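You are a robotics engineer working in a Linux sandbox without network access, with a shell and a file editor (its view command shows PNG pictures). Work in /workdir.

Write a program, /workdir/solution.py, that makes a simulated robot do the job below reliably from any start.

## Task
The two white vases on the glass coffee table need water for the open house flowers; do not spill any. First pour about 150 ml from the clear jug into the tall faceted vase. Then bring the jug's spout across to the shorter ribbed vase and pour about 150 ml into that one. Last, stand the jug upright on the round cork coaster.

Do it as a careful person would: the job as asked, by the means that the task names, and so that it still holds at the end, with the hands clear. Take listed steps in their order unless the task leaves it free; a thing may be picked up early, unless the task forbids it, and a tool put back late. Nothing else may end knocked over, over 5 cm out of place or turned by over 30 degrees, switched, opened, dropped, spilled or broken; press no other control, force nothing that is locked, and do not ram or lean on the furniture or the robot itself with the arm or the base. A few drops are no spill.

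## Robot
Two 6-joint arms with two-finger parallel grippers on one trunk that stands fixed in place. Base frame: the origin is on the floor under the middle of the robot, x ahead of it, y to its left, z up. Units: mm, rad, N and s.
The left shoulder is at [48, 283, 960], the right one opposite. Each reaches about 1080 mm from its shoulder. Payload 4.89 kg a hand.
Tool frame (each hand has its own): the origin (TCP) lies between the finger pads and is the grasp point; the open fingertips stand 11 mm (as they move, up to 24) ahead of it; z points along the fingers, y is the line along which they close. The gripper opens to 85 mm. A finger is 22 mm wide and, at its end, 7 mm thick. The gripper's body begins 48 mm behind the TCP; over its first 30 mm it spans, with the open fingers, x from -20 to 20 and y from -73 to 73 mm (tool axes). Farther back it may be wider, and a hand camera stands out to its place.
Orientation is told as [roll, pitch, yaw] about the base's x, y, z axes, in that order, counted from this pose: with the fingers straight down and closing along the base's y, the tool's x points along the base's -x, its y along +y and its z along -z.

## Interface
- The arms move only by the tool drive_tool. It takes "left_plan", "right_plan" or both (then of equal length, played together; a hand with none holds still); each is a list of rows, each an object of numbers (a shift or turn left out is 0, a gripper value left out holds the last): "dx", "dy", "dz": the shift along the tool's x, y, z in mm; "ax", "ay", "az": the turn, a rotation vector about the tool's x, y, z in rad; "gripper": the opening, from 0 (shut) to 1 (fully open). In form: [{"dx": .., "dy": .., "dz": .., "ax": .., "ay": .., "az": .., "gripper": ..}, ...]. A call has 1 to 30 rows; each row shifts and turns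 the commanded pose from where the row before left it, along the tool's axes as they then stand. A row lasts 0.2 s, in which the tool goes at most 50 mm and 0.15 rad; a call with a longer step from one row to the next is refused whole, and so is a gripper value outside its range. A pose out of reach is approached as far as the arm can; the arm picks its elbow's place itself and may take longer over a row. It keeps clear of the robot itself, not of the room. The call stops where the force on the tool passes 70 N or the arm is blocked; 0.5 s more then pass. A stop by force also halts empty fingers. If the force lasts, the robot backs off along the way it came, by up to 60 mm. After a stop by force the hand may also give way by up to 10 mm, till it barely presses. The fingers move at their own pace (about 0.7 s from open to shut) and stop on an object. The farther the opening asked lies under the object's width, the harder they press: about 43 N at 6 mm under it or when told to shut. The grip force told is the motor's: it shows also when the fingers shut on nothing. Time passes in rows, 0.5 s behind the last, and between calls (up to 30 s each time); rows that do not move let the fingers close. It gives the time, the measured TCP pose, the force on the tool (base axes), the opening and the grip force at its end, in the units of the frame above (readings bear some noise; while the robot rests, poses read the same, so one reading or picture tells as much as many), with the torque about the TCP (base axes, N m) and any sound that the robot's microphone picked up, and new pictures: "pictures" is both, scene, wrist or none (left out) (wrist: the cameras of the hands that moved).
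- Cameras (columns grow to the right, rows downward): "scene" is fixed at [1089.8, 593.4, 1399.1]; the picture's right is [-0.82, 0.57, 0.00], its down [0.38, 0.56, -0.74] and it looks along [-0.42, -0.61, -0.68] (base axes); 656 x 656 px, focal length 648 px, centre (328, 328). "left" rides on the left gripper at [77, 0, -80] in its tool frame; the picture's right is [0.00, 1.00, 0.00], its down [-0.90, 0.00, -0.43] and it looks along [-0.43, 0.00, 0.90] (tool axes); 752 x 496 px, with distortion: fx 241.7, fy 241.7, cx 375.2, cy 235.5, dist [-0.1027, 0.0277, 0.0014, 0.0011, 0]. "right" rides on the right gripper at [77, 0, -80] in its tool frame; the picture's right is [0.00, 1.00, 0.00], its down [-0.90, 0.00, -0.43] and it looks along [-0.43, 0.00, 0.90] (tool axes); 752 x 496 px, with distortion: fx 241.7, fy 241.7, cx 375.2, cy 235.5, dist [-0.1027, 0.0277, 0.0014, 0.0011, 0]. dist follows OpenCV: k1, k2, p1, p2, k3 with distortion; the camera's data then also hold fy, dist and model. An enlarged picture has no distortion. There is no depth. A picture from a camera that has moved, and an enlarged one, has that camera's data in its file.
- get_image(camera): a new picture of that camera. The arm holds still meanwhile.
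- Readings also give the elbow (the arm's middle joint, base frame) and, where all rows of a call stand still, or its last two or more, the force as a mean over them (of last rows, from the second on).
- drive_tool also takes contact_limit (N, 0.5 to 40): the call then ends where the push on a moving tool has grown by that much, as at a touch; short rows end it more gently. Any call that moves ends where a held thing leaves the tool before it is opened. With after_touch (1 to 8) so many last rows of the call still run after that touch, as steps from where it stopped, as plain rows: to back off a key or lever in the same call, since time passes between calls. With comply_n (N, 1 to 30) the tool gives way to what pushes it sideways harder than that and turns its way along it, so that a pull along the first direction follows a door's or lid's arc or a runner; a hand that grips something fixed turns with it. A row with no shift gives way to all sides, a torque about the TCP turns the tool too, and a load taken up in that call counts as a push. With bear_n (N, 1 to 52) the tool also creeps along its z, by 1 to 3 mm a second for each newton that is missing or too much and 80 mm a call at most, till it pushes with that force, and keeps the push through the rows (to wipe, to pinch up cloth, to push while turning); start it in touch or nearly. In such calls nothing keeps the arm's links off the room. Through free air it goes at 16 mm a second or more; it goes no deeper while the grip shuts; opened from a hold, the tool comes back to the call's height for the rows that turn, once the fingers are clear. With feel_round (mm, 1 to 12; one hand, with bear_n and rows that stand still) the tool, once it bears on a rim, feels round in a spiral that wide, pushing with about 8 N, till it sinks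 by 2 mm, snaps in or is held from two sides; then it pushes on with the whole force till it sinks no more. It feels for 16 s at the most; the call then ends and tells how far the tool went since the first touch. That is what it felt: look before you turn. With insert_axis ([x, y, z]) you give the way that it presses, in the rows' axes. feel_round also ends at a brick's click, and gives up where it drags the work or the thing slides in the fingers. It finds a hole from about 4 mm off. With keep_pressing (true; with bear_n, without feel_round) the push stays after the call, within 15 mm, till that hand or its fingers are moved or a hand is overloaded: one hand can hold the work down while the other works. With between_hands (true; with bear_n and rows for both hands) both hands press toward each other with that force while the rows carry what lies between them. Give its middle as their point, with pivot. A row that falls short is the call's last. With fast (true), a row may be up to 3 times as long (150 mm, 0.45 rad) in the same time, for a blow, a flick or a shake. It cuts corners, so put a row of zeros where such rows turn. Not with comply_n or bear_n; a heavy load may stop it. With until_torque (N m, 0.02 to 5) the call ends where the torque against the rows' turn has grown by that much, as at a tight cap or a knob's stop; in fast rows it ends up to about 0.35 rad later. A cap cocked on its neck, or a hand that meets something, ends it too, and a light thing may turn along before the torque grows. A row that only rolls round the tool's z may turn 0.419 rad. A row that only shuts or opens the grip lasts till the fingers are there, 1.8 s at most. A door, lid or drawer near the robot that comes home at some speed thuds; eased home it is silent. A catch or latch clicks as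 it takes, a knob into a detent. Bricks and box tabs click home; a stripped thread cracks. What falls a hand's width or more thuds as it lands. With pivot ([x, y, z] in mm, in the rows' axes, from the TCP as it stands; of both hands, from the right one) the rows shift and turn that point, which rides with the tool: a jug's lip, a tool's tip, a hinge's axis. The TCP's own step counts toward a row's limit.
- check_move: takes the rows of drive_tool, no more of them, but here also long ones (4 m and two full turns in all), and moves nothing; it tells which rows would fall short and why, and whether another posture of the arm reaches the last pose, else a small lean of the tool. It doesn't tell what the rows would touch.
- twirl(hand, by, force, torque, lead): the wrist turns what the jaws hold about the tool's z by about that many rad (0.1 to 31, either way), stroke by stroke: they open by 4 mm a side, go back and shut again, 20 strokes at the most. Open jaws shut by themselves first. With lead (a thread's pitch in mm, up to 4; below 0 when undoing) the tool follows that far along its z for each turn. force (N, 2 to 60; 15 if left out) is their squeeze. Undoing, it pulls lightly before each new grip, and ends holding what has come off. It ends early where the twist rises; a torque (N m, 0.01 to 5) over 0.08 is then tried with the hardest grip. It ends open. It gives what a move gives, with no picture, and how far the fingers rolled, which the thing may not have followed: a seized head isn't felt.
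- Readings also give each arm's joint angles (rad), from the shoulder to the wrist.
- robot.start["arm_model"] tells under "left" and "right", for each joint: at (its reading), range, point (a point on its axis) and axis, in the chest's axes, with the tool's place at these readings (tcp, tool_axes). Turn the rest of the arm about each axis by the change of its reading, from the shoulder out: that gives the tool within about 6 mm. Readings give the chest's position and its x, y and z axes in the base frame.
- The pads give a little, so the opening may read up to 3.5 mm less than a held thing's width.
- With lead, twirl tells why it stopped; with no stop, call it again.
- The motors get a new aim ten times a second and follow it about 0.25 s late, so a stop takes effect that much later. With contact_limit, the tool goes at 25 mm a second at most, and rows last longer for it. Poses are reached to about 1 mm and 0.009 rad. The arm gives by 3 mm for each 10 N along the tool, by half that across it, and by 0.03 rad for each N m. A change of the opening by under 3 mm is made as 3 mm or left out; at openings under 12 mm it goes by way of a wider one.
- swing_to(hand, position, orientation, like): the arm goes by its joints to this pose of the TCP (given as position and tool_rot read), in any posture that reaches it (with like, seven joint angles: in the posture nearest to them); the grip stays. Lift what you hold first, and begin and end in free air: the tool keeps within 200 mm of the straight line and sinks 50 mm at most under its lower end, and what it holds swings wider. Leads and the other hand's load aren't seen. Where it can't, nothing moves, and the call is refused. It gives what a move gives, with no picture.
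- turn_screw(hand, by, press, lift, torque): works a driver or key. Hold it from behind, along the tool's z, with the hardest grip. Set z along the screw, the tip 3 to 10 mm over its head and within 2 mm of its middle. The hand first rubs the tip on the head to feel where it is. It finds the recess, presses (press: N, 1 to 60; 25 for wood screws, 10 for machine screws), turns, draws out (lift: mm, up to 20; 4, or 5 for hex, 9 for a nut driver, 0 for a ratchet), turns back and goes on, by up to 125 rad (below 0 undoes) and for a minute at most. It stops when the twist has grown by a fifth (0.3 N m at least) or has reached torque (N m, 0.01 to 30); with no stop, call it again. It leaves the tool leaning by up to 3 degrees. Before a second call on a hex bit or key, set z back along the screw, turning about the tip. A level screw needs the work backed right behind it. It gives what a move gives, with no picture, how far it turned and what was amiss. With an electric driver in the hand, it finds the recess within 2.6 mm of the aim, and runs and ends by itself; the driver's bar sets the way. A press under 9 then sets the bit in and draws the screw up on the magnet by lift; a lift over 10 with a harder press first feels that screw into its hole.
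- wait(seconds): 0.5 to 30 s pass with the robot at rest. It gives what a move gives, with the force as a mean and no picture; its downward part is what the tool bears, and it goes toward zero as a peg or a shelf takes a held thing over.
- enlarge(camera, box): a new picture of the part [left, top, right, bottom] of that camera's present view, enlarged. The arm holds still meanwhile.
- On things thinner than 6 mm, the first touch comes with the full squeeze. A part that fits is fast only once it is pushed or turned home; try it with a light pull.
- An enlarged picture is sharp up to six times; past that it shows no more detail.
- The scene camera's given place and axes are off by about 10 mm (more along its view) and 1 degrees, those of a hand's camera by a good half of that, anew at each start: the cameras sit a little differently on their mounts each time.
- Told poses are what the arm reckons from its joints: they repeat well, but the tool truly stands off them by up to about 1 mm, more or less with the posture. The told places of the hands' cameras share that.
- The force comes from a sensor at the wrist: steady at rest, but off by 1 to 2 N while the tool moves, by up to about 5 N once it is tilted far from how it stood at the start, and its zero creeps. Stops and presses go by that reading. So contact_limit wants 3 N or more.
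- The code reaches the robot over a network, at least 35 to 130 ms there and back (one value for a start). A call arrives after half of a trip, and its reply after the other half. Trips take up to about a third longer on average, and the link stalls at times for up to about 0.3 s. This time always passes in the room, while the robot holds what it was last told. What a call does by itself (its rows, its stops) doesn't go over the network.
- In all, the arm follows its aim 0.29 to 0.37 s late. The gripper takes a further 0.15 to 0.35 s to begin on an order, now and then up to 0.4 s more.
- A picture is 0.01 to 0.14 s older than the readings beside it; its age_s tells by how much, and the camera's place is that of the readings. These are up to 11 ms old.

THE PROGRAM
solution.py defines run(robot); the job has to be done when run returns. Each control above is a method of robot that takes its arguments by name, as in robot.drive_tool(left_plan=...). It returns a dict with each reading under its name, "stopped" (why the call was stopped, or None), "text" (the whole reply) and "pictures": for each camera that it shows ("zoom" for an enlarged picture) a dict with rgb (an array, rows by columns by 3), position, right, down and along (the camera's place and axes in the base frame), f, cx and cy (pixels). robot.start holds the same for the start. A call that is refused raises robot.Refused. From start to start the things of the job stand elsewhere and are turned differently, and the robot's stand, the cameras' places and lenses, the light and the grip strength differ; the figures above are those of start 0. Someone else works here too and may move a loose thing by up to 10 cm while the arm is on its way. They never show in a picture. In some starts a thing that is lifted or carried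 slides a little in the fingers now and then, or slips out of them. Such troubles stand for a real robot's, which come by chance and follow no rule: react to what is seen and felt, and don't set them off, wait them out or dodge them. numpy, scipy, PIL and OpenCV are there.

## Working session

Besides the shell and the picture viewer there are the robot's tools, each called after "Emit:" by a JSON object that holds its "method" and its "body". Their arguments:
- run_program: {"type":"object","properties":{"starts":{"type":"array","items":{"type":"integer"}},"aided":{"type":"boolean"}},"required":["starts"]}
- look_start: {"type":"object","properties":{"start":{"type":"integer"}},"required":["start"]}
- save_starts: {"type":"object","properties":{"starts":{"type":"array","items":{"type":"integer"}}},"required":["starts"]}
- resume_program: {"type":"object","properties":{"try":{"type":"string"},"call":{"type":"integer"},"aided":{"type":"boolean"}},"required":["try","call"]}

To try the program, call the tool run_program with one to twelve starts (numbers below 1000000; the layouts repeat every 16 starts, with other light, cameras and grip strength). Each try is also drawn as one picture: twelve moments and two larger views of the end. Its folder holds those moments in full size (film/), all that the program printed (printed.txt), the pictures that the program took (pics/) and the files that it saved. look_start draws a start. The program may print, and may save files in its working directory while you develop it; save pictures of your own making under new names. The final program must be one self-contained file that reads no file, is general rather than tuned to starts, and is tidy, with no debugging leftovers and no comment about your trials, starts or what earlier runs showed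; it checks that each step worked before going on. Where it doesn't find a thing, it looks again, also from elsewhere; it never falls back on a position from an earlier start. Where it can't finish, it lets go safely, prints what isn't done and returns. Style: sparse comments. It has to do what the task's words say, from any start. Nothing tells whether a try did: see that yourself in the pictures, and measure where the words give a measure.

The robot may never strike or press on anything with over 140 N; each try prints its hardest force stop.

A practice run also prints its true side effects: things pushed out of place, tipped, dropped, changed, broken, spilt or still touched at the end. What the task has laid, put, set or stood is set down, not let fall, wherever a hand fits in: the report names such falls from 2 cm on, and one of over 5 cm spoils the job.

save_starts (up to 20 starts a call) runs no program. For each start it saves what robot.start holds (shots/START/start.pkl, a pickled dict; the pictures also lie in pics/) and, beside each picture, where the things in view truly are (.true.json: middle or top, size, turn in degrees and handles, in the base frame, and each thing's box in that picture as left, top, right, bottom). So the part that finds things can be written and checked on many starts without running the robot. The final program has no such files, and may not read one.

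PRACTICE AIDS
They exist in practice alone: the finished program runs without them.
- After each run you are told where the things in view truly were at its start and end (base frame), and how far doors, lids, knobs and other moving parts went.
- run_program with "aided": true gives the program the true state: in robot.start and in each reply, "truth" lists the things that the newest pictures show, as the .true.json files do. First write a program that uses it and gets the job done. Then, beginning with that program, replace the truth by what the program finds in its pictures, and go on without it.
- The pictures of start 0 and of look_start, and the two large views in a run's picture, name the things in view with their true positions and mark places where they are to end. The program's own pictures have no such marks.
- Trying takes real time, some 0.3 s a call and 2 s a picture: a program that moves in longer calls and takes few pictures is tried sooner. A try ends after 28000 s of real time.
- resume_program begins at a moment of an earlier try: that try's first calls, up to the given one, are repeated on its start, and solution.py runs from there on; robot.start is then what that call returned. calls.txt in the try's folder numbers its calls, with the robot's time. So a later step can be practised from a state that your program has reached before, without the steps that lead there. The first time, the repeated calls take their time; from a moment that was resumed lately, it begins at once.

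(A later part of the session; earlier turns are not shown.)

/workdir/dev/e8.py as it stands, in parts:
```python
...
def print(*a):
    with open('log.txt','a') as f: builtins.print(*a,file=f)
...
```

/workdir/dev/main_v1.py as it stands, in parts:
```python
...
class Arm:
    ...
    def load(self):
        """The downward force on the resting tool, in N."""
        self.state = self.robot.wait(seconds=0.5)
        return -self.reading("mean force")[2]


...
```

```bash
cd /workdir; sed -n 330,640p dev/main.py
```

```text
    def reading(self, name):
        return np.array(self.state[f"{self.side}_{name}"], float)

    @property
    def pose(self):
        return self.reading("position"), Rotation.from_euler("xyz", self.reading("tool_rot")).as_matrix() @ FINGERS_DOWN

    @property
    def time(self):
        return self.state["time_s"]

    @property
    def joints(self):
        return self.reading("joint angles")[self.JOINTS]

    def forward(self, joints):
        turns = turn(self.joint_axes * (joints - self.home)[:, None])
        rotation, shift, points, directions = np.eye(3), np.zeros(3), [], []
        for point, axis, own in zip(self.joint_points, self.joint_axes, turns):
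            points.append(rotation @ point + shift)
            directions.append(rotation @ axis)
            shift, rotation = shift + rotation @ (point - own @ point), rotation @ own
        return rotation @ self.tcp + shift, rotation @ self.tool, np.array(points), np.array(directions)

    def solve(self, pose, posture):
        """Joint angles in this posture that reach the pose, clear of the trunk and with some reserve, or None."""
        joints = posture
        for _ in range(40):
            position, rotation, points, directions = self.forward(joints)
            error = np.r_[(pose[0] - position) / 300, Rotation.from_matrix(pose[1] @ rotation.T).as_rotvec()]
            if np.abs(error).max() < 1e-3:
                wrist = points[3:, :2]
                clear = wrist[:, 0].min() > 255 and np.linalg.norm(wrist, axis=1).min() > 295
                return joints if clear and joints[2] > 0.25 and np.sin(joints[4]) * np.sign(posture[4]) > 0.2 else None
            jacobian = np.c_[np.cross(directions, position - points) / 300, directions].T
            change = jacobian.T @ np.linalg.solve(jacobian @ jacobian.T + 1e-4 * np.eye(6), error)
            joints = np.clip(joints + change * min(1, 0.4 / np.abs(change).max()), self.low + 0.05, self.high - 0.05)
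        return None

    def reaches(self, poses, joints):
        for pose in poses:
            joints = self.solve(pose, joints)
            if joints is None:
                return False
        return True

    def drive(self, rows, **options):
        self.state = self.robot.drive_tool(**{f"{self.side}_plan": rows}, **options)
        return self.state["stopped"]

    def follow(self, way, step=35.0, angle=0.12, contact_limit=None):
        """Goes along a way, easing in and out. Returns False where a touch ended it."""
        poses = [way(s) for s in np.linspace(0, 1, 21)]
        count = int(np.ceil(32 * np.max([gap(a, b) / [step, angle] for a, b in zip(poses, poses[1:])]))) + 1
        legs = int(np.ceil(count / 29))
        eased = (1 - np.cos(np.linspace(0, np.pi, int(np.ceil(count / legs)) + 1)[1:])) / 2
        options = {"contact_limit": contact_limit} if contact_limit else {}
        for leg in range(legs):
            poses = [self.pose] + [way((leg + s) / legs) for s in eased]
            steps = [np.concatenate(step_between(a, b)).tolist() for a, b in zip(poses, poses[1:])]
            stopped = self.drive([dict(zip(("dx", "dy", "dz", "ax", "ay", "az"), s)) for s in steps], **options)
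            if stopped and contact_limit:
                return False
            if stopped or np.any(gap(self.pose, poses[-1]) > [15, 0.1]):
                raise Trouble(f"the {self.side} arm did not get to its pose ({stopped or 'out of reach'})")
        return True

    def move(self, pose, **options):
        return self.follow(between(self.pose, pose), **options)

    def swing(self, pose, posture):
        angles = Rotation.from_matrix(pose[1] @ FINGERS_DOWN).as_euler("xyz")
        self.state = self.robot.swing_to(hand=self.side, position=pose[0].tolist(), orientation=angles.tolist(),
                                         like=np.insert(self.solve(pose, posture), 2, 0).tolist())
        if self.state["stopped"]:
            raise Trouble(f"the {self.side} arm was stopped ({self.state['stopped']})")

    def look_from(self, eye, target, top):
        self.move(camera_pose(eye, target, top))
        self.camera.look()

    def grip(self, opening):
        self.drive([{"gripper": opening / 85}])
        return float(self.reading("opening"))

    def load(self):
        """The downward force on the resting tool, in N."""
        self.state = self.robot.wait(seconds=0.5)
        return -self.reading("mean force")[2]


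# ---------------------------------------------------------------- measuring

def capacity(tilt):
    """The ml that the jug holds at this tilt (degrees, 55 and more)."""
    return 402 - 29.6 * (tilt - 72) + 0.3 * (tilt - 72) ** 2


def flow(above_lip):
    """The ml a second that run out while so many ml stand higher than the lip."""
    return 14.5 * (np.maximum(above_lip, 0) / 50) ** 1.3


class Meter:
    """Tells how much has been poured: a particle filter that follows the flow and checks it by weighing.

    The jug is weighed by the force and by its moment about the wrist. Each particle tracks the sensor's
    errors, in ml: the force's zero, which is lost with every move; the moment's zero; what the last
    move added to that; and its drift for each degree of tilt.
    """

    COUNT = 30000
    SOURCES = np.array([[1.0, 0, 0, 0], [0, 1, 1, 0]])
    NOISE = np.diag([1.9, 4.8]) ** 2
    CREEP = np.diag([1.3, 0.5, 0, 0]) ** 2
    JUMP = np.diag([60, 0.5, 6.5, 0.05]) ** 2

    def __init__(self, time, tilt):
        self.random = np.random.default_rng(0)
        self.above_lip, self.poured = np.linspace(50 - capacity(tilt), 30, self.COUNT), np.zeros(self.COUNT)
        self.errors, self.doubt = np.zeros((4, self.COUNT)), np.diag([1e4, 1e4, 6.5, 0.7]) ** 2
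        self.time, self.tilt, self.readings = time, tilt, 0

    def scatter(self, size, chance=1.0):
        return self.random.normal(0, size, self.COUNT) * (self.random.random(self.COUNT) < chance)

    def advance(self, time):
        step = (time - self.time) / 10 * (1 + self.scatter(0.08))
        for _ in range(10):
            gone = flow(self.above_lip) * step
            self.above_lip -= gone
            self.poured += gone
        self.above_lip += self.scatter(50, chance=0.001)  # the jug may pivot or slide in the hand
        self.errors[1] += self.scatter(50, chance=0.001)
        self.time = time

    def tilted(self, time, tilt):
        self.advance(time)
        self.above_lip += capacity(self.tilt) - capacity(tilt) + self.scatter(3)
        carry = np.array([[1, 0, 0, 0], [0, 1, 0, tilt - self.tilt], [0, 0, 0, 0], [0, 0, 0, 1]])
        self.errors, self.doubt = carry @ self.errors, carry @ self.doubt @ carry.T + self.JUMP
        self.tilt, self.readings = tilt, 0

    def weighed(self, time, weights):
        """Gives the ml poured so far and the ml that stand higher than the lip."""
        self.advance(time)
        self.readings += 1
        self.doubt += self.CREEP
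        gone = self.poured + np.outer([0, 0.3], flow(self.above_lip))  # the moment is read 0.3 s later
        miss = weights[:, None] + gone - self.SOURCES @ self.errors
        trust = np.linalg.inv(self.SOURCES @ self.doubt @ self.SOURCES.T + self.NOISE)
        gain = self.doubt @ self.SOURCES.T @ trust
        self.errors += gain @ miss
        self.doubt -= gain @ self.SOURCES @ self.doubt
        misfit = (miss * (trust @ miss)).sum(0)
        shares = np.cumsum(np.exp((misfit.min() - misfit) / 2))
        kept = np.searchsorted(shares, (np.arange(self.COUNT) + 0.5) / self.COUNT * shares[-1])
        self.above_lip, self.poured, self.errors = self.above_lip[kept], self.poured[kept], self.errors[:, kept]
        return np.median(self.poured), np.median(self.above_lip)


# ---------------------------------------------------------------- the job

# In the jug's frame: the origin is the middle of the rim, x points to the spout.
LIP = np.array([61.5, 0.0, -1.0])
CENTRE_OF_MASS = np.array([10.0, 0.0, -125.0])
IN_HANDLE = np.array([-71.0, -12.0, -83.0]), axes([0, -1, 0], np.array([-1.0, 0, 0]))
ON_HANDLE = np.array([-78.0, 0.0, -17.0])
SIDEWAYS = np.array([0.3, 0.7, 2.0, 1.3, -1.9, -1.5])  # the posture with wrist travel for pouring

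# Eye, target and the picture's top.
LEFT_VIEWS = [([700, 260, 1150], [810, 160, 620], [-1, 0, 0]), ([660, 400, 1080], [780, 200, 620], [-0.2, 1, 0]),
              ([600, 300, 1200], [800, 100, 620], [-1, 0, 0]), ([760, 380, 1100], [820, 200, 620], [-1, 0.5, 0])]
RIGHT_VIEWS = [([690, -130, 1190], [800, 130, 620], [-1, -0.3, 0]), ([720, -340, 1190], [800, 100, 640], [-0.2, -1, 0]),
               ([560, -260, 1230], [800, 100, 640], [-1, -0.5, 0]), ([820, -230, 1170], [820, 120, 640], [0, -1, 0])]
TABLE_MIDDLE = np.array([820.0, 100.0, TABLE_Z])


class Job:
    def __init__(self, robot):
        self.hand, self.watcher = Arm(robot, "left"), Arm(robot, "right")
        self.scene = Camera(robot, "scene", 12.0, 0.017)
        self.places = {}
        self.hold = None  # the tool's pose in the jug's frame, while it is held
        self.dry_tilt = 55.0  # degrees at which nothing runs out yet

    # ---- looking

    def survey(self):
        """Finds all things and calibrates the cameras on them."""
        hands = [self.hand.camera, self.watcher.camera]
        for _ in range(3):
            found = {}
            for number, (left, right) in enumerate(zip(LEFT_VIEWS, RIGHT_VIEWS)):
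                self.watcher.look_from(*right)
                self.hand.look_from(*left)
                for thing in THINGS:
                    self.collect(thing, hands, found)
                if number and len(found) == len(THINGS):
                    break
            missing = [thing.name for thing in THINGS if thing not in found]
            if missing:
                raise Trouble("could not find the " + " and the ".join(missing))
            self.places, mismatch = calibrate(hands + [self.scene], found)
            if mismatch < 2.5:
                return
            for camera in hands + [self.scene]:
                camera.mount = np.zeros(6)
        raise Trouble("the views of the table do not agree")

    def collect(self, thing, hands, found):
        if thing in found:
            places, cameras = [found[thing][0].standing(thing.z)[0]], hands
        else:
            places = candidates([c.wide for c in hands], thing, TABLE_MIDDLE + thing.height * UP, 600, 2.0)
            cameras = hands + [self.scene]
        for place in places:
            seen = [camera.sight(thing, (place, np.eye(3)), 7 * camera.spread[0]) for camera in cameras]
            seen = [s for s in seen if s and s.quality > 0.8]
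            if len(seen) > 1 or thing in found:
                found.setdefault(thing, []).extend(seen)
                return

    def glance(self, thing, near, reaches=(20, 130), tilt=0.01):
        """The best sightings of the thing near a pose."""
        for reach in reaches:
            seen = [camera.sight(thing, near, reach, tilt) for camera in (self.watcher.camera, self.scene)]
            seen = [s for s in seen if s and (reach == reaches[0] or s.quality > 0.75)]
            if seen:
                return [s for s in seen if s.quality > max(other.quality for other in seen) - 0.1]
        return []

    def search(self, thing, near, **options):
        """Like glance, but from other viewpoints too while the thing is not seen well."""
        seen = self.glance(thing, near, **options)
        for eye, _, top in RIGHT_VIEWS[1:] + RIGHT_VIEWS[:1]:
            if any(sighting.quality > 0.72 for sighting in seen):
                break
            if self.watcher.reaches([camera_pose(eye, near[0], top)], self.watcher.joints):
                self.watcher.look_from(eye, near[0], top)
                seen = self.glance(thing, near, **options) or seen
        return seen

    def has_moved(self, thing, may_be_hidden=False):
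        """Looks at a standing thing again and notes its new place, if it has one."""
        old = self.places[thing]
        seen = self.glance(thing, old) if may_be_hidden else self.search(thing, old)
        if not seen and not may_be_hidden:
            raise Trouble(f"lost sight of the {thing.name}")
        news = [s.standing(old[0][2]) for s in seen]
        slack = [2.5, 0.04] if thing is JUG else [5, np.inf]
        if not news or any(np.all(gap(old, new) < slack) for new in news):
            return False
        self.places[thing] = mean_pose(news)
        return True

    def check_hold(self):
        """Sees how the upright jug sits in the hand, and tells whether that is fit for pouring."""
        seen = self.search(JUG, self.jug, reaches=(25, 60), tilt=0.05)
        if not seen:
            return False
        rotation = mean_pose([s.pose for s in seen])[1]
        # One view tells depth poorly: take the point nearest to the lines of sight and, weakly, the hand's word.
        weights, points = [0.1 * np.eye(3)], [self.hand.pose[0] - rotation @ self.hold[0]]
        for sighting in seen:
            ray = unit(sighting.pose[0] - sighting.view.eye)
            weights.append(np.eye(3) - np.outer(ray, ray))
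            points.append(sighting.pose[0])
        position = np.linalg.solve(sum(weights), sum(w @ p for w, p in zip(weights, points)))
        self.hold = compose(inverse((position, rotation)), self.hand.pose)
        return np.all(gap(self.hold, IN_HANDLE) < [20, 0.17])

    # ---- the jug in the hand

    @property
    def jug(self):
        return compose(self.hand.pose, inverse(self.hold))

    @property
    def jug_tilt(self):
        return np.degrees(np.arccos(self.jug[1][2, 2]))

    def bring(self, jug, **options):
        return self.hand.move(compose(jug, self.hold), **{"step": 22, "angle": 0.06, **options})

    def lift(self):
        position, rotation = self.jug
        self.bring((np.r_[position[:2], CARRY_Z], about_z(heading_of(rotation))))

    def can_take(self, jug):
        grasp = compose(jug, IN_HANDLE)
        way = [raised(backed(grasp, 80), 250), backed(grasp, 80), grasp, raised(grasp, CARRY_Z - JUG.z)]
        return np.radians(25) < heading_of(jug[1]) < np.radians(115) and self.hand.reaches(way, SIDEWAYS)

    def turn_jug(self):
        """Spins the jug on the table by its handle, round the side away from the vases."""
        position, rotation = self.places[JUG]
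        start = (heading_of(rotation) + np.radians(120)) % (2 * np.pi) - np.radians(120)
        ends = sorted(np.radians([45, 55, 65, 75, 85, 95, 105]), key=lambda end: abs(end - start))
        for end, side in product(ends, (1.0, -1.0)):
            pinch = ON_HANDLE, axes(-UP, np.array([side, 0, 0]))

            def way(s):
                return compose((position, about_z(start + s * (end - start))), pinch)

            poses = [raised(way(0), 180)] + [way(s) for s in np.linspace(0, 1, 12)] + [raised(way(1), 180)]
            takes = all(self.can_take((position, about_z(end + error))) for error in (-0.06, 0.06))
            if takes and self.hand.reaches(poses, self.hand.home):
                break
        else:
            raise Trouble("the jug's handle is out of reach")
```

```bash
cd /workdir; sed -n 640,1000p dev/main.py; cat dev/mk.sh; cat dev/wrap.py
```

```text
            raise Trouble("the jug's handle is out of reach")
        self.hand.swing(poses[0], self.hand.home)
        self.hand.grip(55)
        if self.has_moved(JUG):
            return
        if self.hand.move(way(0), contact_limit=6) and 12 < self.hand.grip(0) < 28:
            self.hand.follow(way, step=8, angle=0.07, contact_limit=30)
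        self.withdraw()
        self.has_moved(JUG)

    def take_jug(self):
        """One attempt to spread the fingers inside the handle and raise the jug a little."""
        grasp = compose(self.places[JUG], IN_HANDLE)
        self.hand.swing(raised(backed(grasp, 80), 250), SIDEWAYS)
        self.hand.grip(25)
        if self.has_moved(JUG):
            return False
        if not self.hand.move(backed(grasp, 80), contact_limit=8) or self.has_moved(JUG):
            self.hand.move(raised(backed(grasp, 80), 250))
        else:
            inside = self.hand.move(grasp, step=10, contact_limit=5) and not self.has_moved(JUG)
            if inside and 64 < self.hand.grip(85) < 83 and self.comes_up(grasp):
                return True
            self.withdraw()
        self.has_moved(JUG)
        return False

    def comes_up(self, grasp):
        empty = self.hand.load()
        if self.hand.move(raised(grasp, 40), step=4, contact_limit=35) and self.hand.load() - empty > 4:
            self.hold = IN_HANDLE
            return True
        self.hand.move(grasp, step=4, contact_limit=10)
        return False

    def pick_up(self):
        for _ in range(8):
            if not self.can_take(self.places[JUG]):
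                self.turn_jug()
            elif self.take_jug():
                if self.check_hold():
                    self.lift()
                    return
                self.let_go(self.places[JUG])
        raise Trouble("could not get hold of the jug")

    # ---- pouring

    def pouring(self, vase, heading, tilt):
        """The jug's pose at this tilt (degrees) on its way from upright to over the vase's mouth."""
        tilts = [0, 30, 55, 66]
        back = np.interp(tilt, tilts, [120, 60, vase.radius - 14, vase.radius - 18])
        over = np.interp(tilt, tilts, [165, 128, 58, 19])
        rotation = about_z(heading) @ turn([0, np.radians(tilt), 0])
        return self.places[vase][0] + about_z(heading) @ [-back, 0, over] - rotation @ LIP, rotation

    def tilt(self, vase, heading, start, end, angle=0.05):
        self.hand.follow(lambda s: compose(self.pouring(vase, heading, start + s * (end - start)), self.hold),
                         step=18, angle=angle)

    def pouring_heading(self, vase, other):
        """A heading of the spout that the arm can pour with, clear of the other vase."""
        for heading in np.radians([40, 50, 30, 60, 20, 70, 10, 80, 0, 90]):
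            jugs = [self.pouring(vase, heading, tilt) for tilt in (0, 30, 55, 70, FULL_TILT + 1)]
            tools = [compose(jug, self.hold) for jug in jugs]
            body = [jug[0] - depth * jug[1][:, 2] for jug in jugs for depth in (30, 100, 160)]
            body += [backed(tool, by)[0] for tool in tools for by in (0, 80, 160, 240, 320)]
            offsets = np.array(body) - self.places[other][0]
            room = np.hypot(np.maximum(np.hypot(*offsets.T[:2]) - 50, 0), np.maximum(offsets[:, 2], 0))
            if room.min() > 78 and self.hand.reaches(tools, self.hand.joints):
                return heading
        raise Trouble(f"found no way to pour into the {vase.name}")

    def aim(self, vase, other, tilt):
        """Brings the spout over the vase's mouth, tilted short of pouring; gives its heading."""
        for _ in range(5):
            heading = self.pouring_heading(vase, other)
            upright = self.pouring(vase, heading, 0)
            self.bring(raised(upright, CARRY_Z - upright[0][2]))
            if self.has_moved(vase) | self.has_moved(other, may_be_hidden=True):
                continue
            self.bring(upright)
            if not self.check_hold():
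                self.put_back()
                self.pick_up()
            elif not self.has_moved(vase, may_be_hidden=True):
                self.tilt(vase, heading, 0, tilt)
                aimed_at = self.places[vase]
                if not self.has_moved(vase, may_be_hidden=True):
                    return heading
                self.places[vase], moved_to = aimed_at, self.places[vase]
                self.tilt(vase, heading, tilt, 0)
                self.places[vase] = moved_to
            self.lift()
        raise Trouble(f"could not get the spout over the {vase.name}")

    def weigh(self):
        """The resting jug's weight in ml of water, by the force and by the moment about the force sensor."""
        load = self.hand.load()
        tool, (rim, rotation) = self.hand.pose, self.jug
        sensor = backed(tool, SENSOR_BEHIND)[0]
        moment = 1000 * self.hand.reading("wrist_torque") + np.cross(tool[0] - sensor, self.hand.reading("force"))
        axis = np.cross(UP, rotation[:, 1])
        lever = np.cross(UP, rim + rotation @ CENTRE_OF_MASS - sensor) @ axis
        return np.array([load, moment @ axis / lever]) / 0.00981

    def pour(self, vase, other):
        tilt = self.dry_tilt
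        heading = self.aim(vase, other, tilt)
        meter = Meter(self.hand.time, self.jug_tilt)
        while True:
            weights = self.weigh()
            poured, above_lip = meter.weighed(self.hand.time, weights)
            poured += 1.1 * flow(above_lip)  # it runs on that long before the spout is up
            if poured + max(0.5 * flow(above_lip), 2) > DOSE or (tilt >= FULL_TILT and meter.readings > 15):
                break
            more = (min(DOSE - poured + 17, 54) - above_lip) / (capacity(tilt) - capacity(tilt + 1))
            if meter.readings >= 5 and more > 0.45 and tilt < FULL_TILT:
                more = min(more, 1.7)
                self.tilt(vase, heading, tilt, tilt + more)
                tilt += more
                meter.tilted(self.hand.time, self.jug_tilt)
        self.dry_tilt = max(tilt - 13, 55)
        self.tilt(vase, heading, tilt, tilt - 8, angle=0.1)
        self.tilt(vase, heading, tilt - 8, 0)
        self.lift()
        if abs(poured - DOSE) > 20:
            raise Trouble(f"about {poured:.0f} ml went into the {vase.name}")
        print(f"Poured about {poured:.0f} ml into the {vase.name}.")

    # ---- setting down

    def standing_pose(self, foot):
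        for heading in np.radians([55, 45, 65, 35, 75, 25, 90, 15, 105, 0]):
            jug = foot + JUG.height * UP, about_z(heading)
            tool = compose(jug, self.hold)
            way = [raised(tool, CARRY_Z - jug[0][2]), tool, backed(tool, 80), raised(backed(tool, 80), 250)]
            if self.hand.reaches(way, self.hand.joints):
                return jug
        raise Trouble("the place for the jug is out of reach")

    def withdraw(self):
        """Frees the fingers from the handle, whether they pinch it or are spread in it, and goes up."""
        self.hand.grip(35)
        self.hold = None
        if self.hand.pose[0][2] < CLEAR_Z:
            self.hand.move(backed(self.hand.pose, 80), step=12)
            position, rotation = self.hand.pose
            self.hand.move((np.r_[position[:2], CLEAR_Z], rotation))

    def let_go(self, jug):
        """Lowers the jug till it stands, takes the hand away and looks where the jug is."""
        if self.bring(raised(jug, 12), contact_limit=10) and self.bring(raised(jug, -12), step=1.2, contact_limit=7):
            raise Trouble("felt nothing under the jug")
        self.places[JUG] = jug
        self.withdraw()
        self.has_moved(JUG)

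    def put_back(self):
        jug = self.places[JUG]
        self.lift()
        self.bring(raised(jug, CARRY_Z - jug[0][2]))
        self.bring(raised(jug, 80))
        self.let_go(jug)

    def stand_on_coaster(self):
        for _ in range(6):
            if self.hold is None:
                self.pick_up()
            jug = self.standing_pose(self.places[COASTER][0])
            self.bring(raised(jug, CARRY_Z - jug[0][2]))
            if self.has_moved(COASTER):
                continue
            self.bring(raised(jug, 130))
            self.check_hold()
            self.bring(raised(jug, 60))
            if self.has_moved(COASTER, may_be_hidden=True):
                self.lift()
                continue
            self.let_go(jug)
            self.has_moved(COASTER, may_be_hidden=True)
            if np.hypot(*(self.places[JUG][0] - self.places[COASTER][0])[:2]) < 25:
                return
        raise Trouble("could not get the jug onto the middle of the coaster")

    def give_up(self):
        if self.hold is None:
            self.withdraw()
            return
        if self.jug_tilt > 20:
            self.bring(compose(raised(self.jug, 70), (np.zeros(3), turn([0, -0.3, 0]))))
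        self.put_back()


def run(robot):
    job = Job(robot)
    steps = [("find the things on the table", job.survey),
             ("pick up the jug", job.pick_up),
             (f"pour into the {TALL.name}", lambda: job.pour(TALL, RIBBED)),
             (f"pour into the {RIBBED.name}", lambda: job.pour(RIBBED, TALL)),
             ("stand the jug on the coaster", job.stand_on_coaster)]
    try:
        while steps:
            steps[0][1]()
            steps.pop(0)
        print("The jug stands on the coaster.")
    except (Trouble, robot.Refused) as trouble:
        print(f"Stopped: {trouble}. Not done: {'; '.join(name for name, _ in steps)}.")
        try:
            job.give_up()
        except (Trouble, robot.Refused) as trouble:
            print(f"Could not let go and get clear: {trouble}.")
#!/bin/bash
cd /workdir; if [ "$1" = final ]; then cp dev/main.py solution.py; else cat dev/main.py dev/wrap.py "$@" > solution.py; fi; python3 -m py_compile solution.py && rm -rf __pycache__


# ======== dev wrapper
import builtins, pickle, traceback
np.set_printoptions(precision=2, suppress=True, linewidth=170)
_R = {}
def note(*a):
    with open('log.txt', 'a') as f: builtins.print(*a, file=f)
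def marks():
    T = _R['robot'].get_image(camera='scene').get('truth')
    if not T: return {}
    T = {t['name']: t for t in T}; out = {}
    if 'water jug' in T:
        j = T['water jug']; RJ = about_z(np.radians(j['yaw']) + np.pi); out[JUG] = (np.array(j['centre']) + RJ @ [24.5, 0, 104], RJ)
    for o in (TALL, RIBBED):
        if o.name in T: out[o] = (np.r_[T[o.name]['centre'][:2], o.z], np.eye(3))
    if 'coaster' in T: out[COASTER] = (np.array(T['coaster']['top']), np.eye(3))
    return out
def fmt(p):
    return f"{p[0].round(1)} {np.degrees(Rotation.from_matrix(p[1]).as_euler('xyz')).round(1)}"
def hook(cls, name, after):
    orig = getattr(cls, name)
    def f(self, *a, **k):
        r = orig(self, *a, **k); after(self, r, *a, **k); return r
    setattr(cls, name, f)
def _survey(self, r):
    M = marks() if 'truth' in _R['robot'].start else {}
    for o, p in self.places.items():
        note('place', o.name, fmt(p), *(('ERR', p[0] - M[o][0], round(np.degrees(heading_of(M[o][1].T @ p[1])), 1) if o.spout else '') if o in M else ()))
hook(Job, 'survey', _survey)
_cal = calibrate
def calibrate(cameras, found):
    pickle.dump(([(o.name, s.view.camera.name, s.view.picture, s.pose) for o, v in found.items() for s in v], {o.name: p for o, p in marks().items()}), open('S.pkl', 'wb'))
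    r = _cal(cameras, found); note('calib', round(r[1], 2), {o.name[:4]: ''.join(s.view.camera.name[0] for s in v) for o, v in found.items()}, *[c.mount * [1, 1, 1, 57, 57, 57] for c in cameras]); return r
hook(Camera, 'sight', lambda s, r, o, near, reach, *a, **k: note('   sight', s.name, o.name[:6], reach, *((round(r.quality, 2), r.pose[0] - near[0], r.standing(near[0][2])[0][:2] - near[0][:2], np.degrees(Rotation.from_matrix(r.pose[1]).as_euler('xyz')).round(1)) if r else ('NONE',))))
hook(Job, 'has_moved', lambda s, r, o, **k: r and note('MOVED', o.name, fmt(s.places[o])))
hook(Job, 'check_hold', lambda s, r: note('hold', s.hand.state['time_s'], fmt(compose(IN_HANDLE, inverse(s.hold))), 'open', s.hand.reading('opening')))
hook(Arm, 'grip', lambda s, r, o: note('grip', s.state['time_s'], o, r, s.reading('force')))
hook(Arm, 'drive', lambda s, r, *a, **k: r and note('stopped', r, fmt(s.pose), s.reading('force')))
hook(Job, 'pouring_heading', lambda s, r, *a: note('heading', np.degrees(r)))
def _w(s, r, time, weights):
    j = _R['job']
    _R.setdefault('W', []).append(('w', time, s.tilt, weights, id(s), {k: v for k, v in j.hand.state.items() if k.startswith('left')}, j.hold))
    if r[1] > -20 or s.readings == 5: note(' w', time, 'tilt %.2f poured %.1f +- %.1f above %.1f' % (s.tilt, r[0], s.poured.std(), r[1]), weights.round(), j.hand.reading('opening'))
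    if _R.get('snap') and r[1] > 35 and s.readings == 1:
        j.scene.enlarged(compose(j.jug, (LIP, np.eye(3)))[0] - 15 * UP, 60); note('snap')
hook(Meter, 'weighed', _w)
hook(Meter, 'tilted', lambda s, r, time, tilt: _R.setdefault('W', []).append(('m', time, tilt, np.nan, id(s), None, None)))
hook(Job, 'give_up', lambda s, r: note('GAVE UP'))
hook(Job, 'pour', lambda s, r, *a: pickle.dump(_R['W'], open('W.pkl', 'wb')))
hook(Job, '__init__', lambda s, r, robot: _R.update(job=s))
_run = run
def run(robot):
    _R['robot'] = robot
    try: _run(robot)
    except Exception:
        note(traceback.format_exc()); print(traceback.format_exc()[-400:])
```

```bash
cd /workdir; dev/mk.sh final; cp dev/main.py dev/main_v1.py; cat dev/t_shift.py; cat dev/fake.py
```

```text
import sys,json,pickle; sys.path.insert(0,'/workdir/dev')
from main import *
np.set_printoptions(precision=2,suppress=True,linewidth=170)
class R: pass
class Stop(Exception): pass
def boom(*a): raise Stop
def layout(s):
    r=R(); r.start=pickle.load(open(f'/workdir/shots/{s}/start.pkl','rb')); j=Job(r)
    T={t['name']:t for t in json.load(open(f'/workdir/shots/{s}/pics/000_scene.true.json'))['things']}
    RJ=about_z(np.radians(T['water jug']['yaw']+180))
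    j.places={JUG:(np.array(T['water jug']['centre'])+RJ@[24.5,0,104],RJ),COASTER:(np.array(T['coaster']['top']),np.eye(3))}
    for o in (TALL,RIBBED): j.places[o]=(np.r_[T[o.name]['centre'][:2],o.z],np.eye(3))
    j.hold=IN_HANDLE; j.hand.swing=boom
    q=j.hand.solve(raised(compose((np.array([700,250,669.]),about_z(1.0)),IN_HANDLE),320),SIDEWAYS)
    j.hand.state=dict(r.start); j.hand.state['left_joint angles']=np.insert(q,2,0)
    return j
RAD={JUG:60,TALL:64,RIBBED:58,COASTER:50}
if __name__=='__main__':
  for s in range(16):
    j=layout(s); P=dict(j.places); out=f'{s:2d}'
    for o in THINGS:
        out+=f' | {o.name[:4]} '
        for a in np.radians(np.arange(0,360,45)):
            j.places=dict(P); p=P[o][0]+100*np.array([np.cos(a),np.sin(a),0]); j.places[o]=(p,P[o][1])
            if any(np.hypot(*(p-P[k][0])[:2])<RAD[o]+RAD[k] for k in THINGS if k is not o): out+='  x'; continue
            try:
                if o is JUG:
                    if j.can_take(j.places[JUG]): out+='  +'
                    else: j.turn_jug()
                elif o is COASTER: j.standing_pose(p); out+='  +'
                else:
                    h=[j.pouring_heading(TALL,RIBBED),j.pouring_heading(RIBBED,TALL)]; out+='%3.0f'%np.degrees(h[o is RIBBED])
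            except Stop: out+='  t'
            except Trouble: out+='  .'
    print(out,flush=True)


# fakes troubles: things that stand elsewhere than believed, a bad hold, blocked views, a failure
_R['snap'] = True
_sv = Job.survey; _ch = Job.check_hold; _gl = Job.glance; _we = Job.weigh
def survey(self):
    _sv(self); rng = _R['rng'] = np.random.default_rng(int(_R['robot'].start['left_position'][0] * 10))
    for o in THINGS:
        a = rng.uniform(0, 2 * np.pi); d = rng.uniform(30, 100) * np.array([np.cos(a), np.sin(a), 0])
        p, R = self.places[o]; self.places[o] = (p + d, about_z(rng.uniform(-.4, .4)) @ R); note('FAKE', o.name, d)
    _R['mode'] = MODES[int(_R['robot'].start['left_position'][1] * 10) % len(MODES)]; print('MODE', _R['mode']); _R['n'] = 0
def check_hold(self):
    r = _ch(self); _R['n'] += 1
    return r and not (_R['mode'] == 'hold' and _R['n'] in (1, 4))
def glance(self, thing, near, **k):
    import inspect
    if _R['mode'] == 'blind' and inspect.stack()[1].function == 'search' and _R['rng'].random() < .55: note('BLIND'); return []
    return _gl(self, thing, near, **k)
def weigh(self):
    if _R['mode'] == 'fail' and self.jug_tilt > 73: raise Trouble('made up')
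    return _we(self)
MODES = ['hold', 'blind', 'fail', 'blind']
Job.survey = survey; Job.check_hold = check_hold; Job.glance = glance; Job.weigh = weigh
```

Emit:
{"method": "run_program", "body": {"starts": [100,101,102,103]}}

```text
start 100: the program ran to its end; ended at 354 s after 267 calls; force stops 0; side effects: none; picture: runs/020_start100/film.png
truly, at the start (base frame, mm): water jug middle [706.0, 233.0, 565.0], turned 6.0 degrees; tall faceted vase middle [1017.0, 13.0, 603.0], turned -90.0 degrees; ribbed vase middle [922.0, -98.0, 561.0], turned -90.0 degrees; coaster top [708.0, -285.0, 466.0], turned -177.0 degrees
truly, at the end (base frame, mm): water jug middle [694.0, -302.0, 571.0], turned -125.0 degrees; tall faceted vase middle [1017.0, 13.0, 603.0], turned -90.0 degrees; ribbed vase middle [922.0, -98.0, 561.0], turned -90.0 degrees; coaster top [708.0, -285.0, 466.0], turned -177.0 degrees; coaster middle [708.0, -285.0, 463.0], turned -177.0 degrees
truly, parts that move: boxwood sprigs turns from -10 (shut) to 10 (open) degrees: 0 at the start, 0 to 0.2 on the way, 0.2 at the end
Poured about 152 ml into the tall faceted vase.
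Poured about 148 ml into the ribbed vase.
The jug stands on the coaster.

start 101: the program ran to its end; ended at 316 s after 250 calls; force stops 0; side effects: none; picture: runs/020_start101/film.png
truly, at the start (base frame, mm): water jug middle [654.0, 206.0, 565.0], turned -90.0 degrees; tall faceted vase middle [941.0, 187.0, 603.0], turned -90.0 degrees; ribbed vase middle [846.0, 76.0, 561.0], turned -90.0 degrees; coaster top [621.0, -83.0, 466.0], turned -150.0 degrees
truly, at the end (base frame, mm): water jug middle [610.0, -106.0, 571.0], turned -126.0 degrees; tall faceted vase middle [941.0, 187.0, 603.0], turned -90.0 degrees; ribbed vase middle [846.0, 76.0, 561.0], turned -90.0 degrees; coaster top [620.0, -82.0, 466.0], turned -150.0 degrees; coaster middle [620.0, -82.0, 463.0], turned -150.0 degrees
truly, parts that move: boxwood sprigs turns from -10 (shut) to 10 (open) degrees: 0 at the start, 0 to 0.2 on the way, 0.2 at the end
Poured about 149 ml into the tall faceted vase.
Poured about 150 ml into the ribbed vase.
The jug stands on the coaster.

start 102: the program ran to its end; ended at 295 s after 246 calls; force stops 0; side effects: none; picture: runs/020_start102/film.png
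truly, at the start (base frame, mm): water jug middle [599.0, 156.0, 565.0], turned -90.0 degrees; tall faceted vase middle [886.0, 137.0, 603.0], turned -90.0 degrees; ribbed vase middle [791.0, 26.0, 561.0], turned -90.0 degrees; coaster top [569.0, -40.0, 466.0], turned -90.0 degrees; boxwood sprigs middle [877.0, 396.0, 648.0], turned to 0.0 degrees (shut -10.0, open 10.0); wire star middle [859.0, -245.0, 600.0], turned -90.0 degrees
truly, at the end (base frame, mm): water jug middle [555.0, -56.0, 571.0], turned -136.0 degrees; tall faceted vase middle [886.0, 137.0, 603.0], turned -90.0 degrees; ribbed vase middle [791.0, 26.0, 561.0], turned -90.0 degrees; coaster middle [569.0, -40.0, 463.0], turned -90.0 degrees
truly, parts that move: boxwood sprigs turns from -10 (shut) to 10 (open) degrees: 0 at the start, 0 to 0.2 on the way, 0.2 at the end
Poured about 148 ml into the tall faceted vase.
Poured about 155 ml into the ribbed vase.
The jug stands on the coaster.

start 103: the program ran to its end; ended at 332 s after 261 calls; force stops 0; side effects: none; picture: runs/020_start103/film.png
truly, at the start (base frame, mm): water jug middle [778.0, 315.0, 565.0], turned -17.0 degrees; tall faceted vase middle [1045.0, 82.0, 603.0], turned -168.0 degrees; ribbed vase middle [918.0, -67.0, 561.0], turned -179.0 degrees; coaster top [698.0, -184.0, 466.0], turned 114.0 degrees
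truly, at the end (base frame, mm): water jug middle [685.0, -202.0, 571.0], turned -125.0 degrees; tall faceted vase middle [1045.0, 82.0, 603.0], turned -168.0 degrees; ribbed vase middle [918.0, -67.0, 561.0], turned -179.0 degrees; coaster top [698.0, -184.0, 466.0], turned 114.0 degrees; coaster middle [698.0, -184.0, 463.0], turned 114.0 degrees
truly, parts that move: boxwood sprigs turns from -10 (shut) to 10 (open) degrees: 0 at the start, 0 to 0.2 on the way, 0.2 at the end
Poured about 147 ml into the tall faceted vase.
Poured about 151 ml into the ribbed vase.
The jug stands on the coaster.
```

View /workdir/runs/020_start100/film.png

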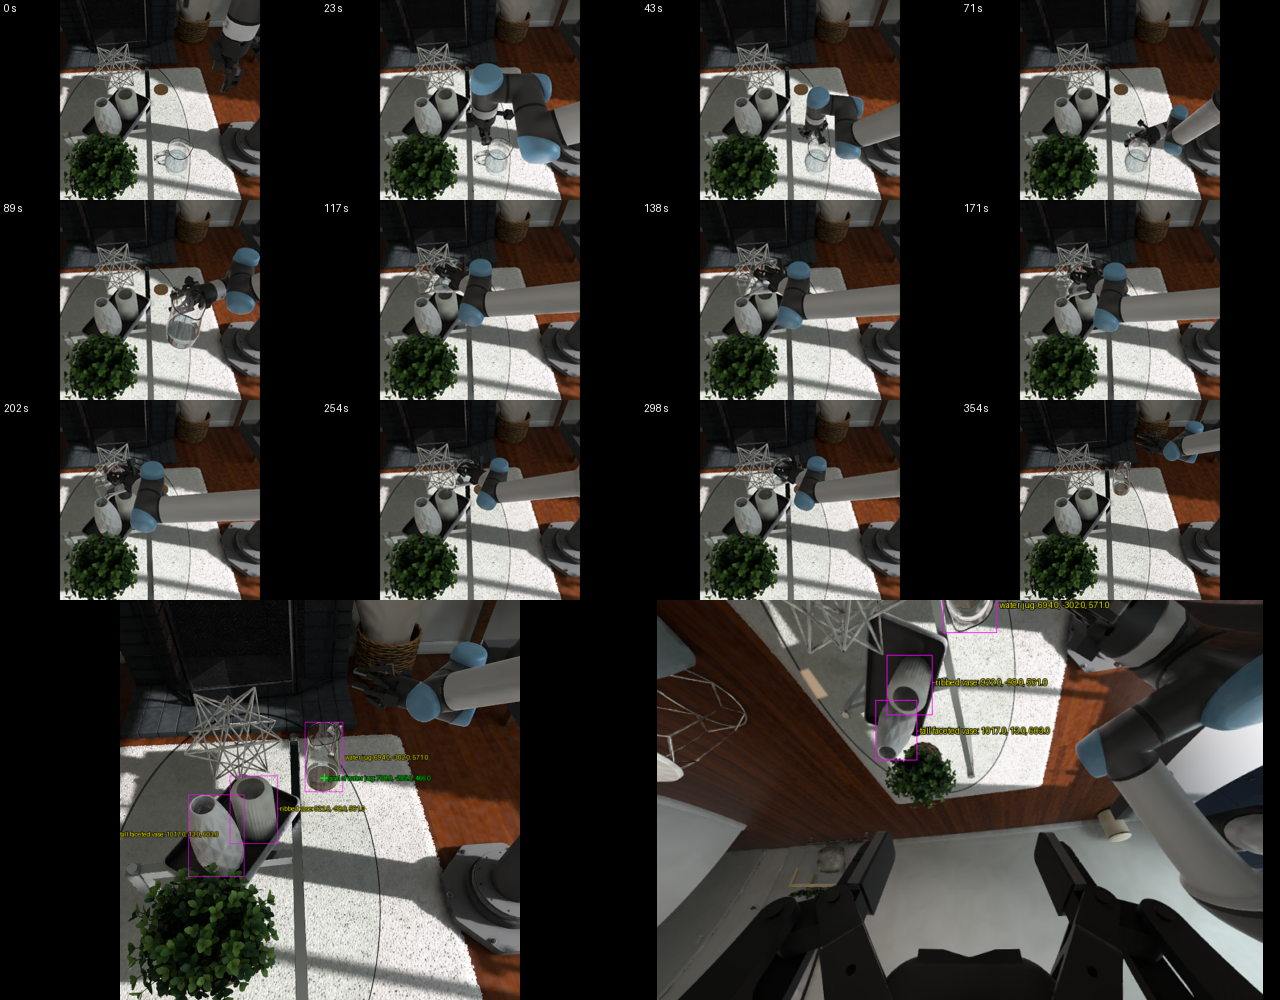

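```bash
cd /workdir; time python3 dev/t_shift.py; ls runs/020_start100; python3 - <<'E'
import pickle
s=pickle.load(open('/workdir/shots/0/start.pkl','rb'))
for k,v in s['arm_model']['left'].items(): print(k,v)
E
```

```text
 0 | jug   t  t  t  t  t  t  t  t | tall   . 50 40 40 40  x  x  x | ribb   .  x  x  x 40 40  .  . | coas   +  +  +  +  +  +  +  +
 1 | jug   +  +  +  +  +  +  +  + | tall   . 60 40 40  x  x  x  . | ribb   x  x  x 40 40 40 40 40 | coas   +  +  +  +  +  +  +  +
 2 | jug   +  +  +  +  +  +  +  + | tall   .  . 40 40  x  x  x  . | ribb   x  x  x 40 40 40 40 40 | coas   +  +  +  +  +  +  +  +
 3 | jug   t  t  t  .  .  .  t  t | tall  40 40 40 40  x  x 40 40 | ribb   x  x 40 40 40 40 40 40 | coas   +  +  +  .  +  +  +  +
 4 | jug   t  t  t  t  t  t  t  t | tall   .  . 40 40  x  x  x  . | ribb   x  x  x 40 40 40 40  . | coas   .  +  +  +  +  +  .  .
 5 | jug   +  +  +  +  .  t  +  + | tall  40 40 40 40  x  x  x 40 | ribb   x  x  x 40 40 40 40 40 | coas   +  +  +  +  +  +  +  +
 6 | jug   +  +  +  .  .  .  t  + | tall  40 40 40 40  x  x  x 40 | ribb   x  x  x 40 40 40 40 40 | coas   +  +  +  +  +  +  +  +
 7 | jug   t  t  t  t  t  t  t  t | tall   .  . 40 40 40  x  .  . | ribb   .  x 40 40 40 40 40  . | coas   +  +  +  +  +  +  +  +
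 8 | jug   +  +  +  +  +  +  +  + | tall  60 40 40 40  x  x  x 40 | ribb   x  x  x 40 40 40 40 40 | coas   +  +  +  +  +  +  +  +
 9 | jug   +  +  +  +  +  +  +  + | tall  60 40 40 40  x  x  x 40 | ribb   x  x  x 40 40 40 40 40 | coas   +  +  +  +  +  +  +  +
10 | jug   +  +  +  .  .  .  t  + | tall  40 40 40 40  x  x  x 40 | ribb   x  x  x 40 40 40 40 40 | coas   +  +  +  .  +  +  +  +
11 | jug   +  +  +  +  +  +  +  + | tall  60 40 40 40  x  x  x 40 | ribb   x  x  x 40 40 40 40 40 | coas   +  +  +  +  +  +  +  +
12 | jug   +  +  +  +  +  +  +  + | tall   . 40 40 40  x  x  x  . | ribb   x  x  x 40 40 40 40 40 | coas   +  +  +  +  +  +  +  +
13 | jug   +  +  +  +  +  +  +  + | tall   . 40 40 40  x  x  x  . | ribb   x  x  x 40 40 40 40 40 | coas   +  +  +  +  +  +  +  +
14 | jug   +  +  +  +  +  +  x  + | tall   . 40 40 40  x  x  x  . | ribb   x  x  x 40 40 40 40 40 | coas   +  +  x  +  +  +  +  +
15 | jug   +  +  +  +  .  .  +  + | tall  40 40 40 40 40  x  x 40 | ribb  40  x  x 40 40 40 40 40 | coas   +  +  +  +  +  +  +  +
calls.txt
film
film.png
pics
printed.txt
solution.py
at [0.09076, -0.05986, 0.0, 1.83731, 1.77692, 1.5708, 0.09041]
range [[-2.96706, 2.96706], [-1.65806, 1.95477], [0.0, 0.0], [0.03491, 2.86234], [-1.15192, 4.76475], [-2.96706, 2.96706], [-3.05433, 3.05433]]
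point [[60.0, 420.0, 0.0], [47.5, 282.6, 0.0], [47.5, 282.6, 0.0], [34.0, 415.3, 424.2], [416.1, 380.6, 343.8], [404.6, 254.1, 343.8], [504.2, 245.1, 243.8]]
axis [[0.0, 0.0, -1.0], [0.0905, 0.9959, 0.0], [0.0, 0.0, 0.0], [0.0905, 0.9959, 0.0], [-0.0905, -0.9959, 0.0], [0.9959, -0.0905, -0.0005], [0.0005, 0.0, 1.0]]
slides [False, False, False, False, False, False, False]
tcp [504.1, 245.1, 101.7]
tool_axes [[-1.0, 0.0002, 0.0005], [0.0002, 1.0, 0.0], [-0.0005, 0.0, -1.0]]
real	0m4.953s
user	0m4.901s
sys	0m0.144s
```

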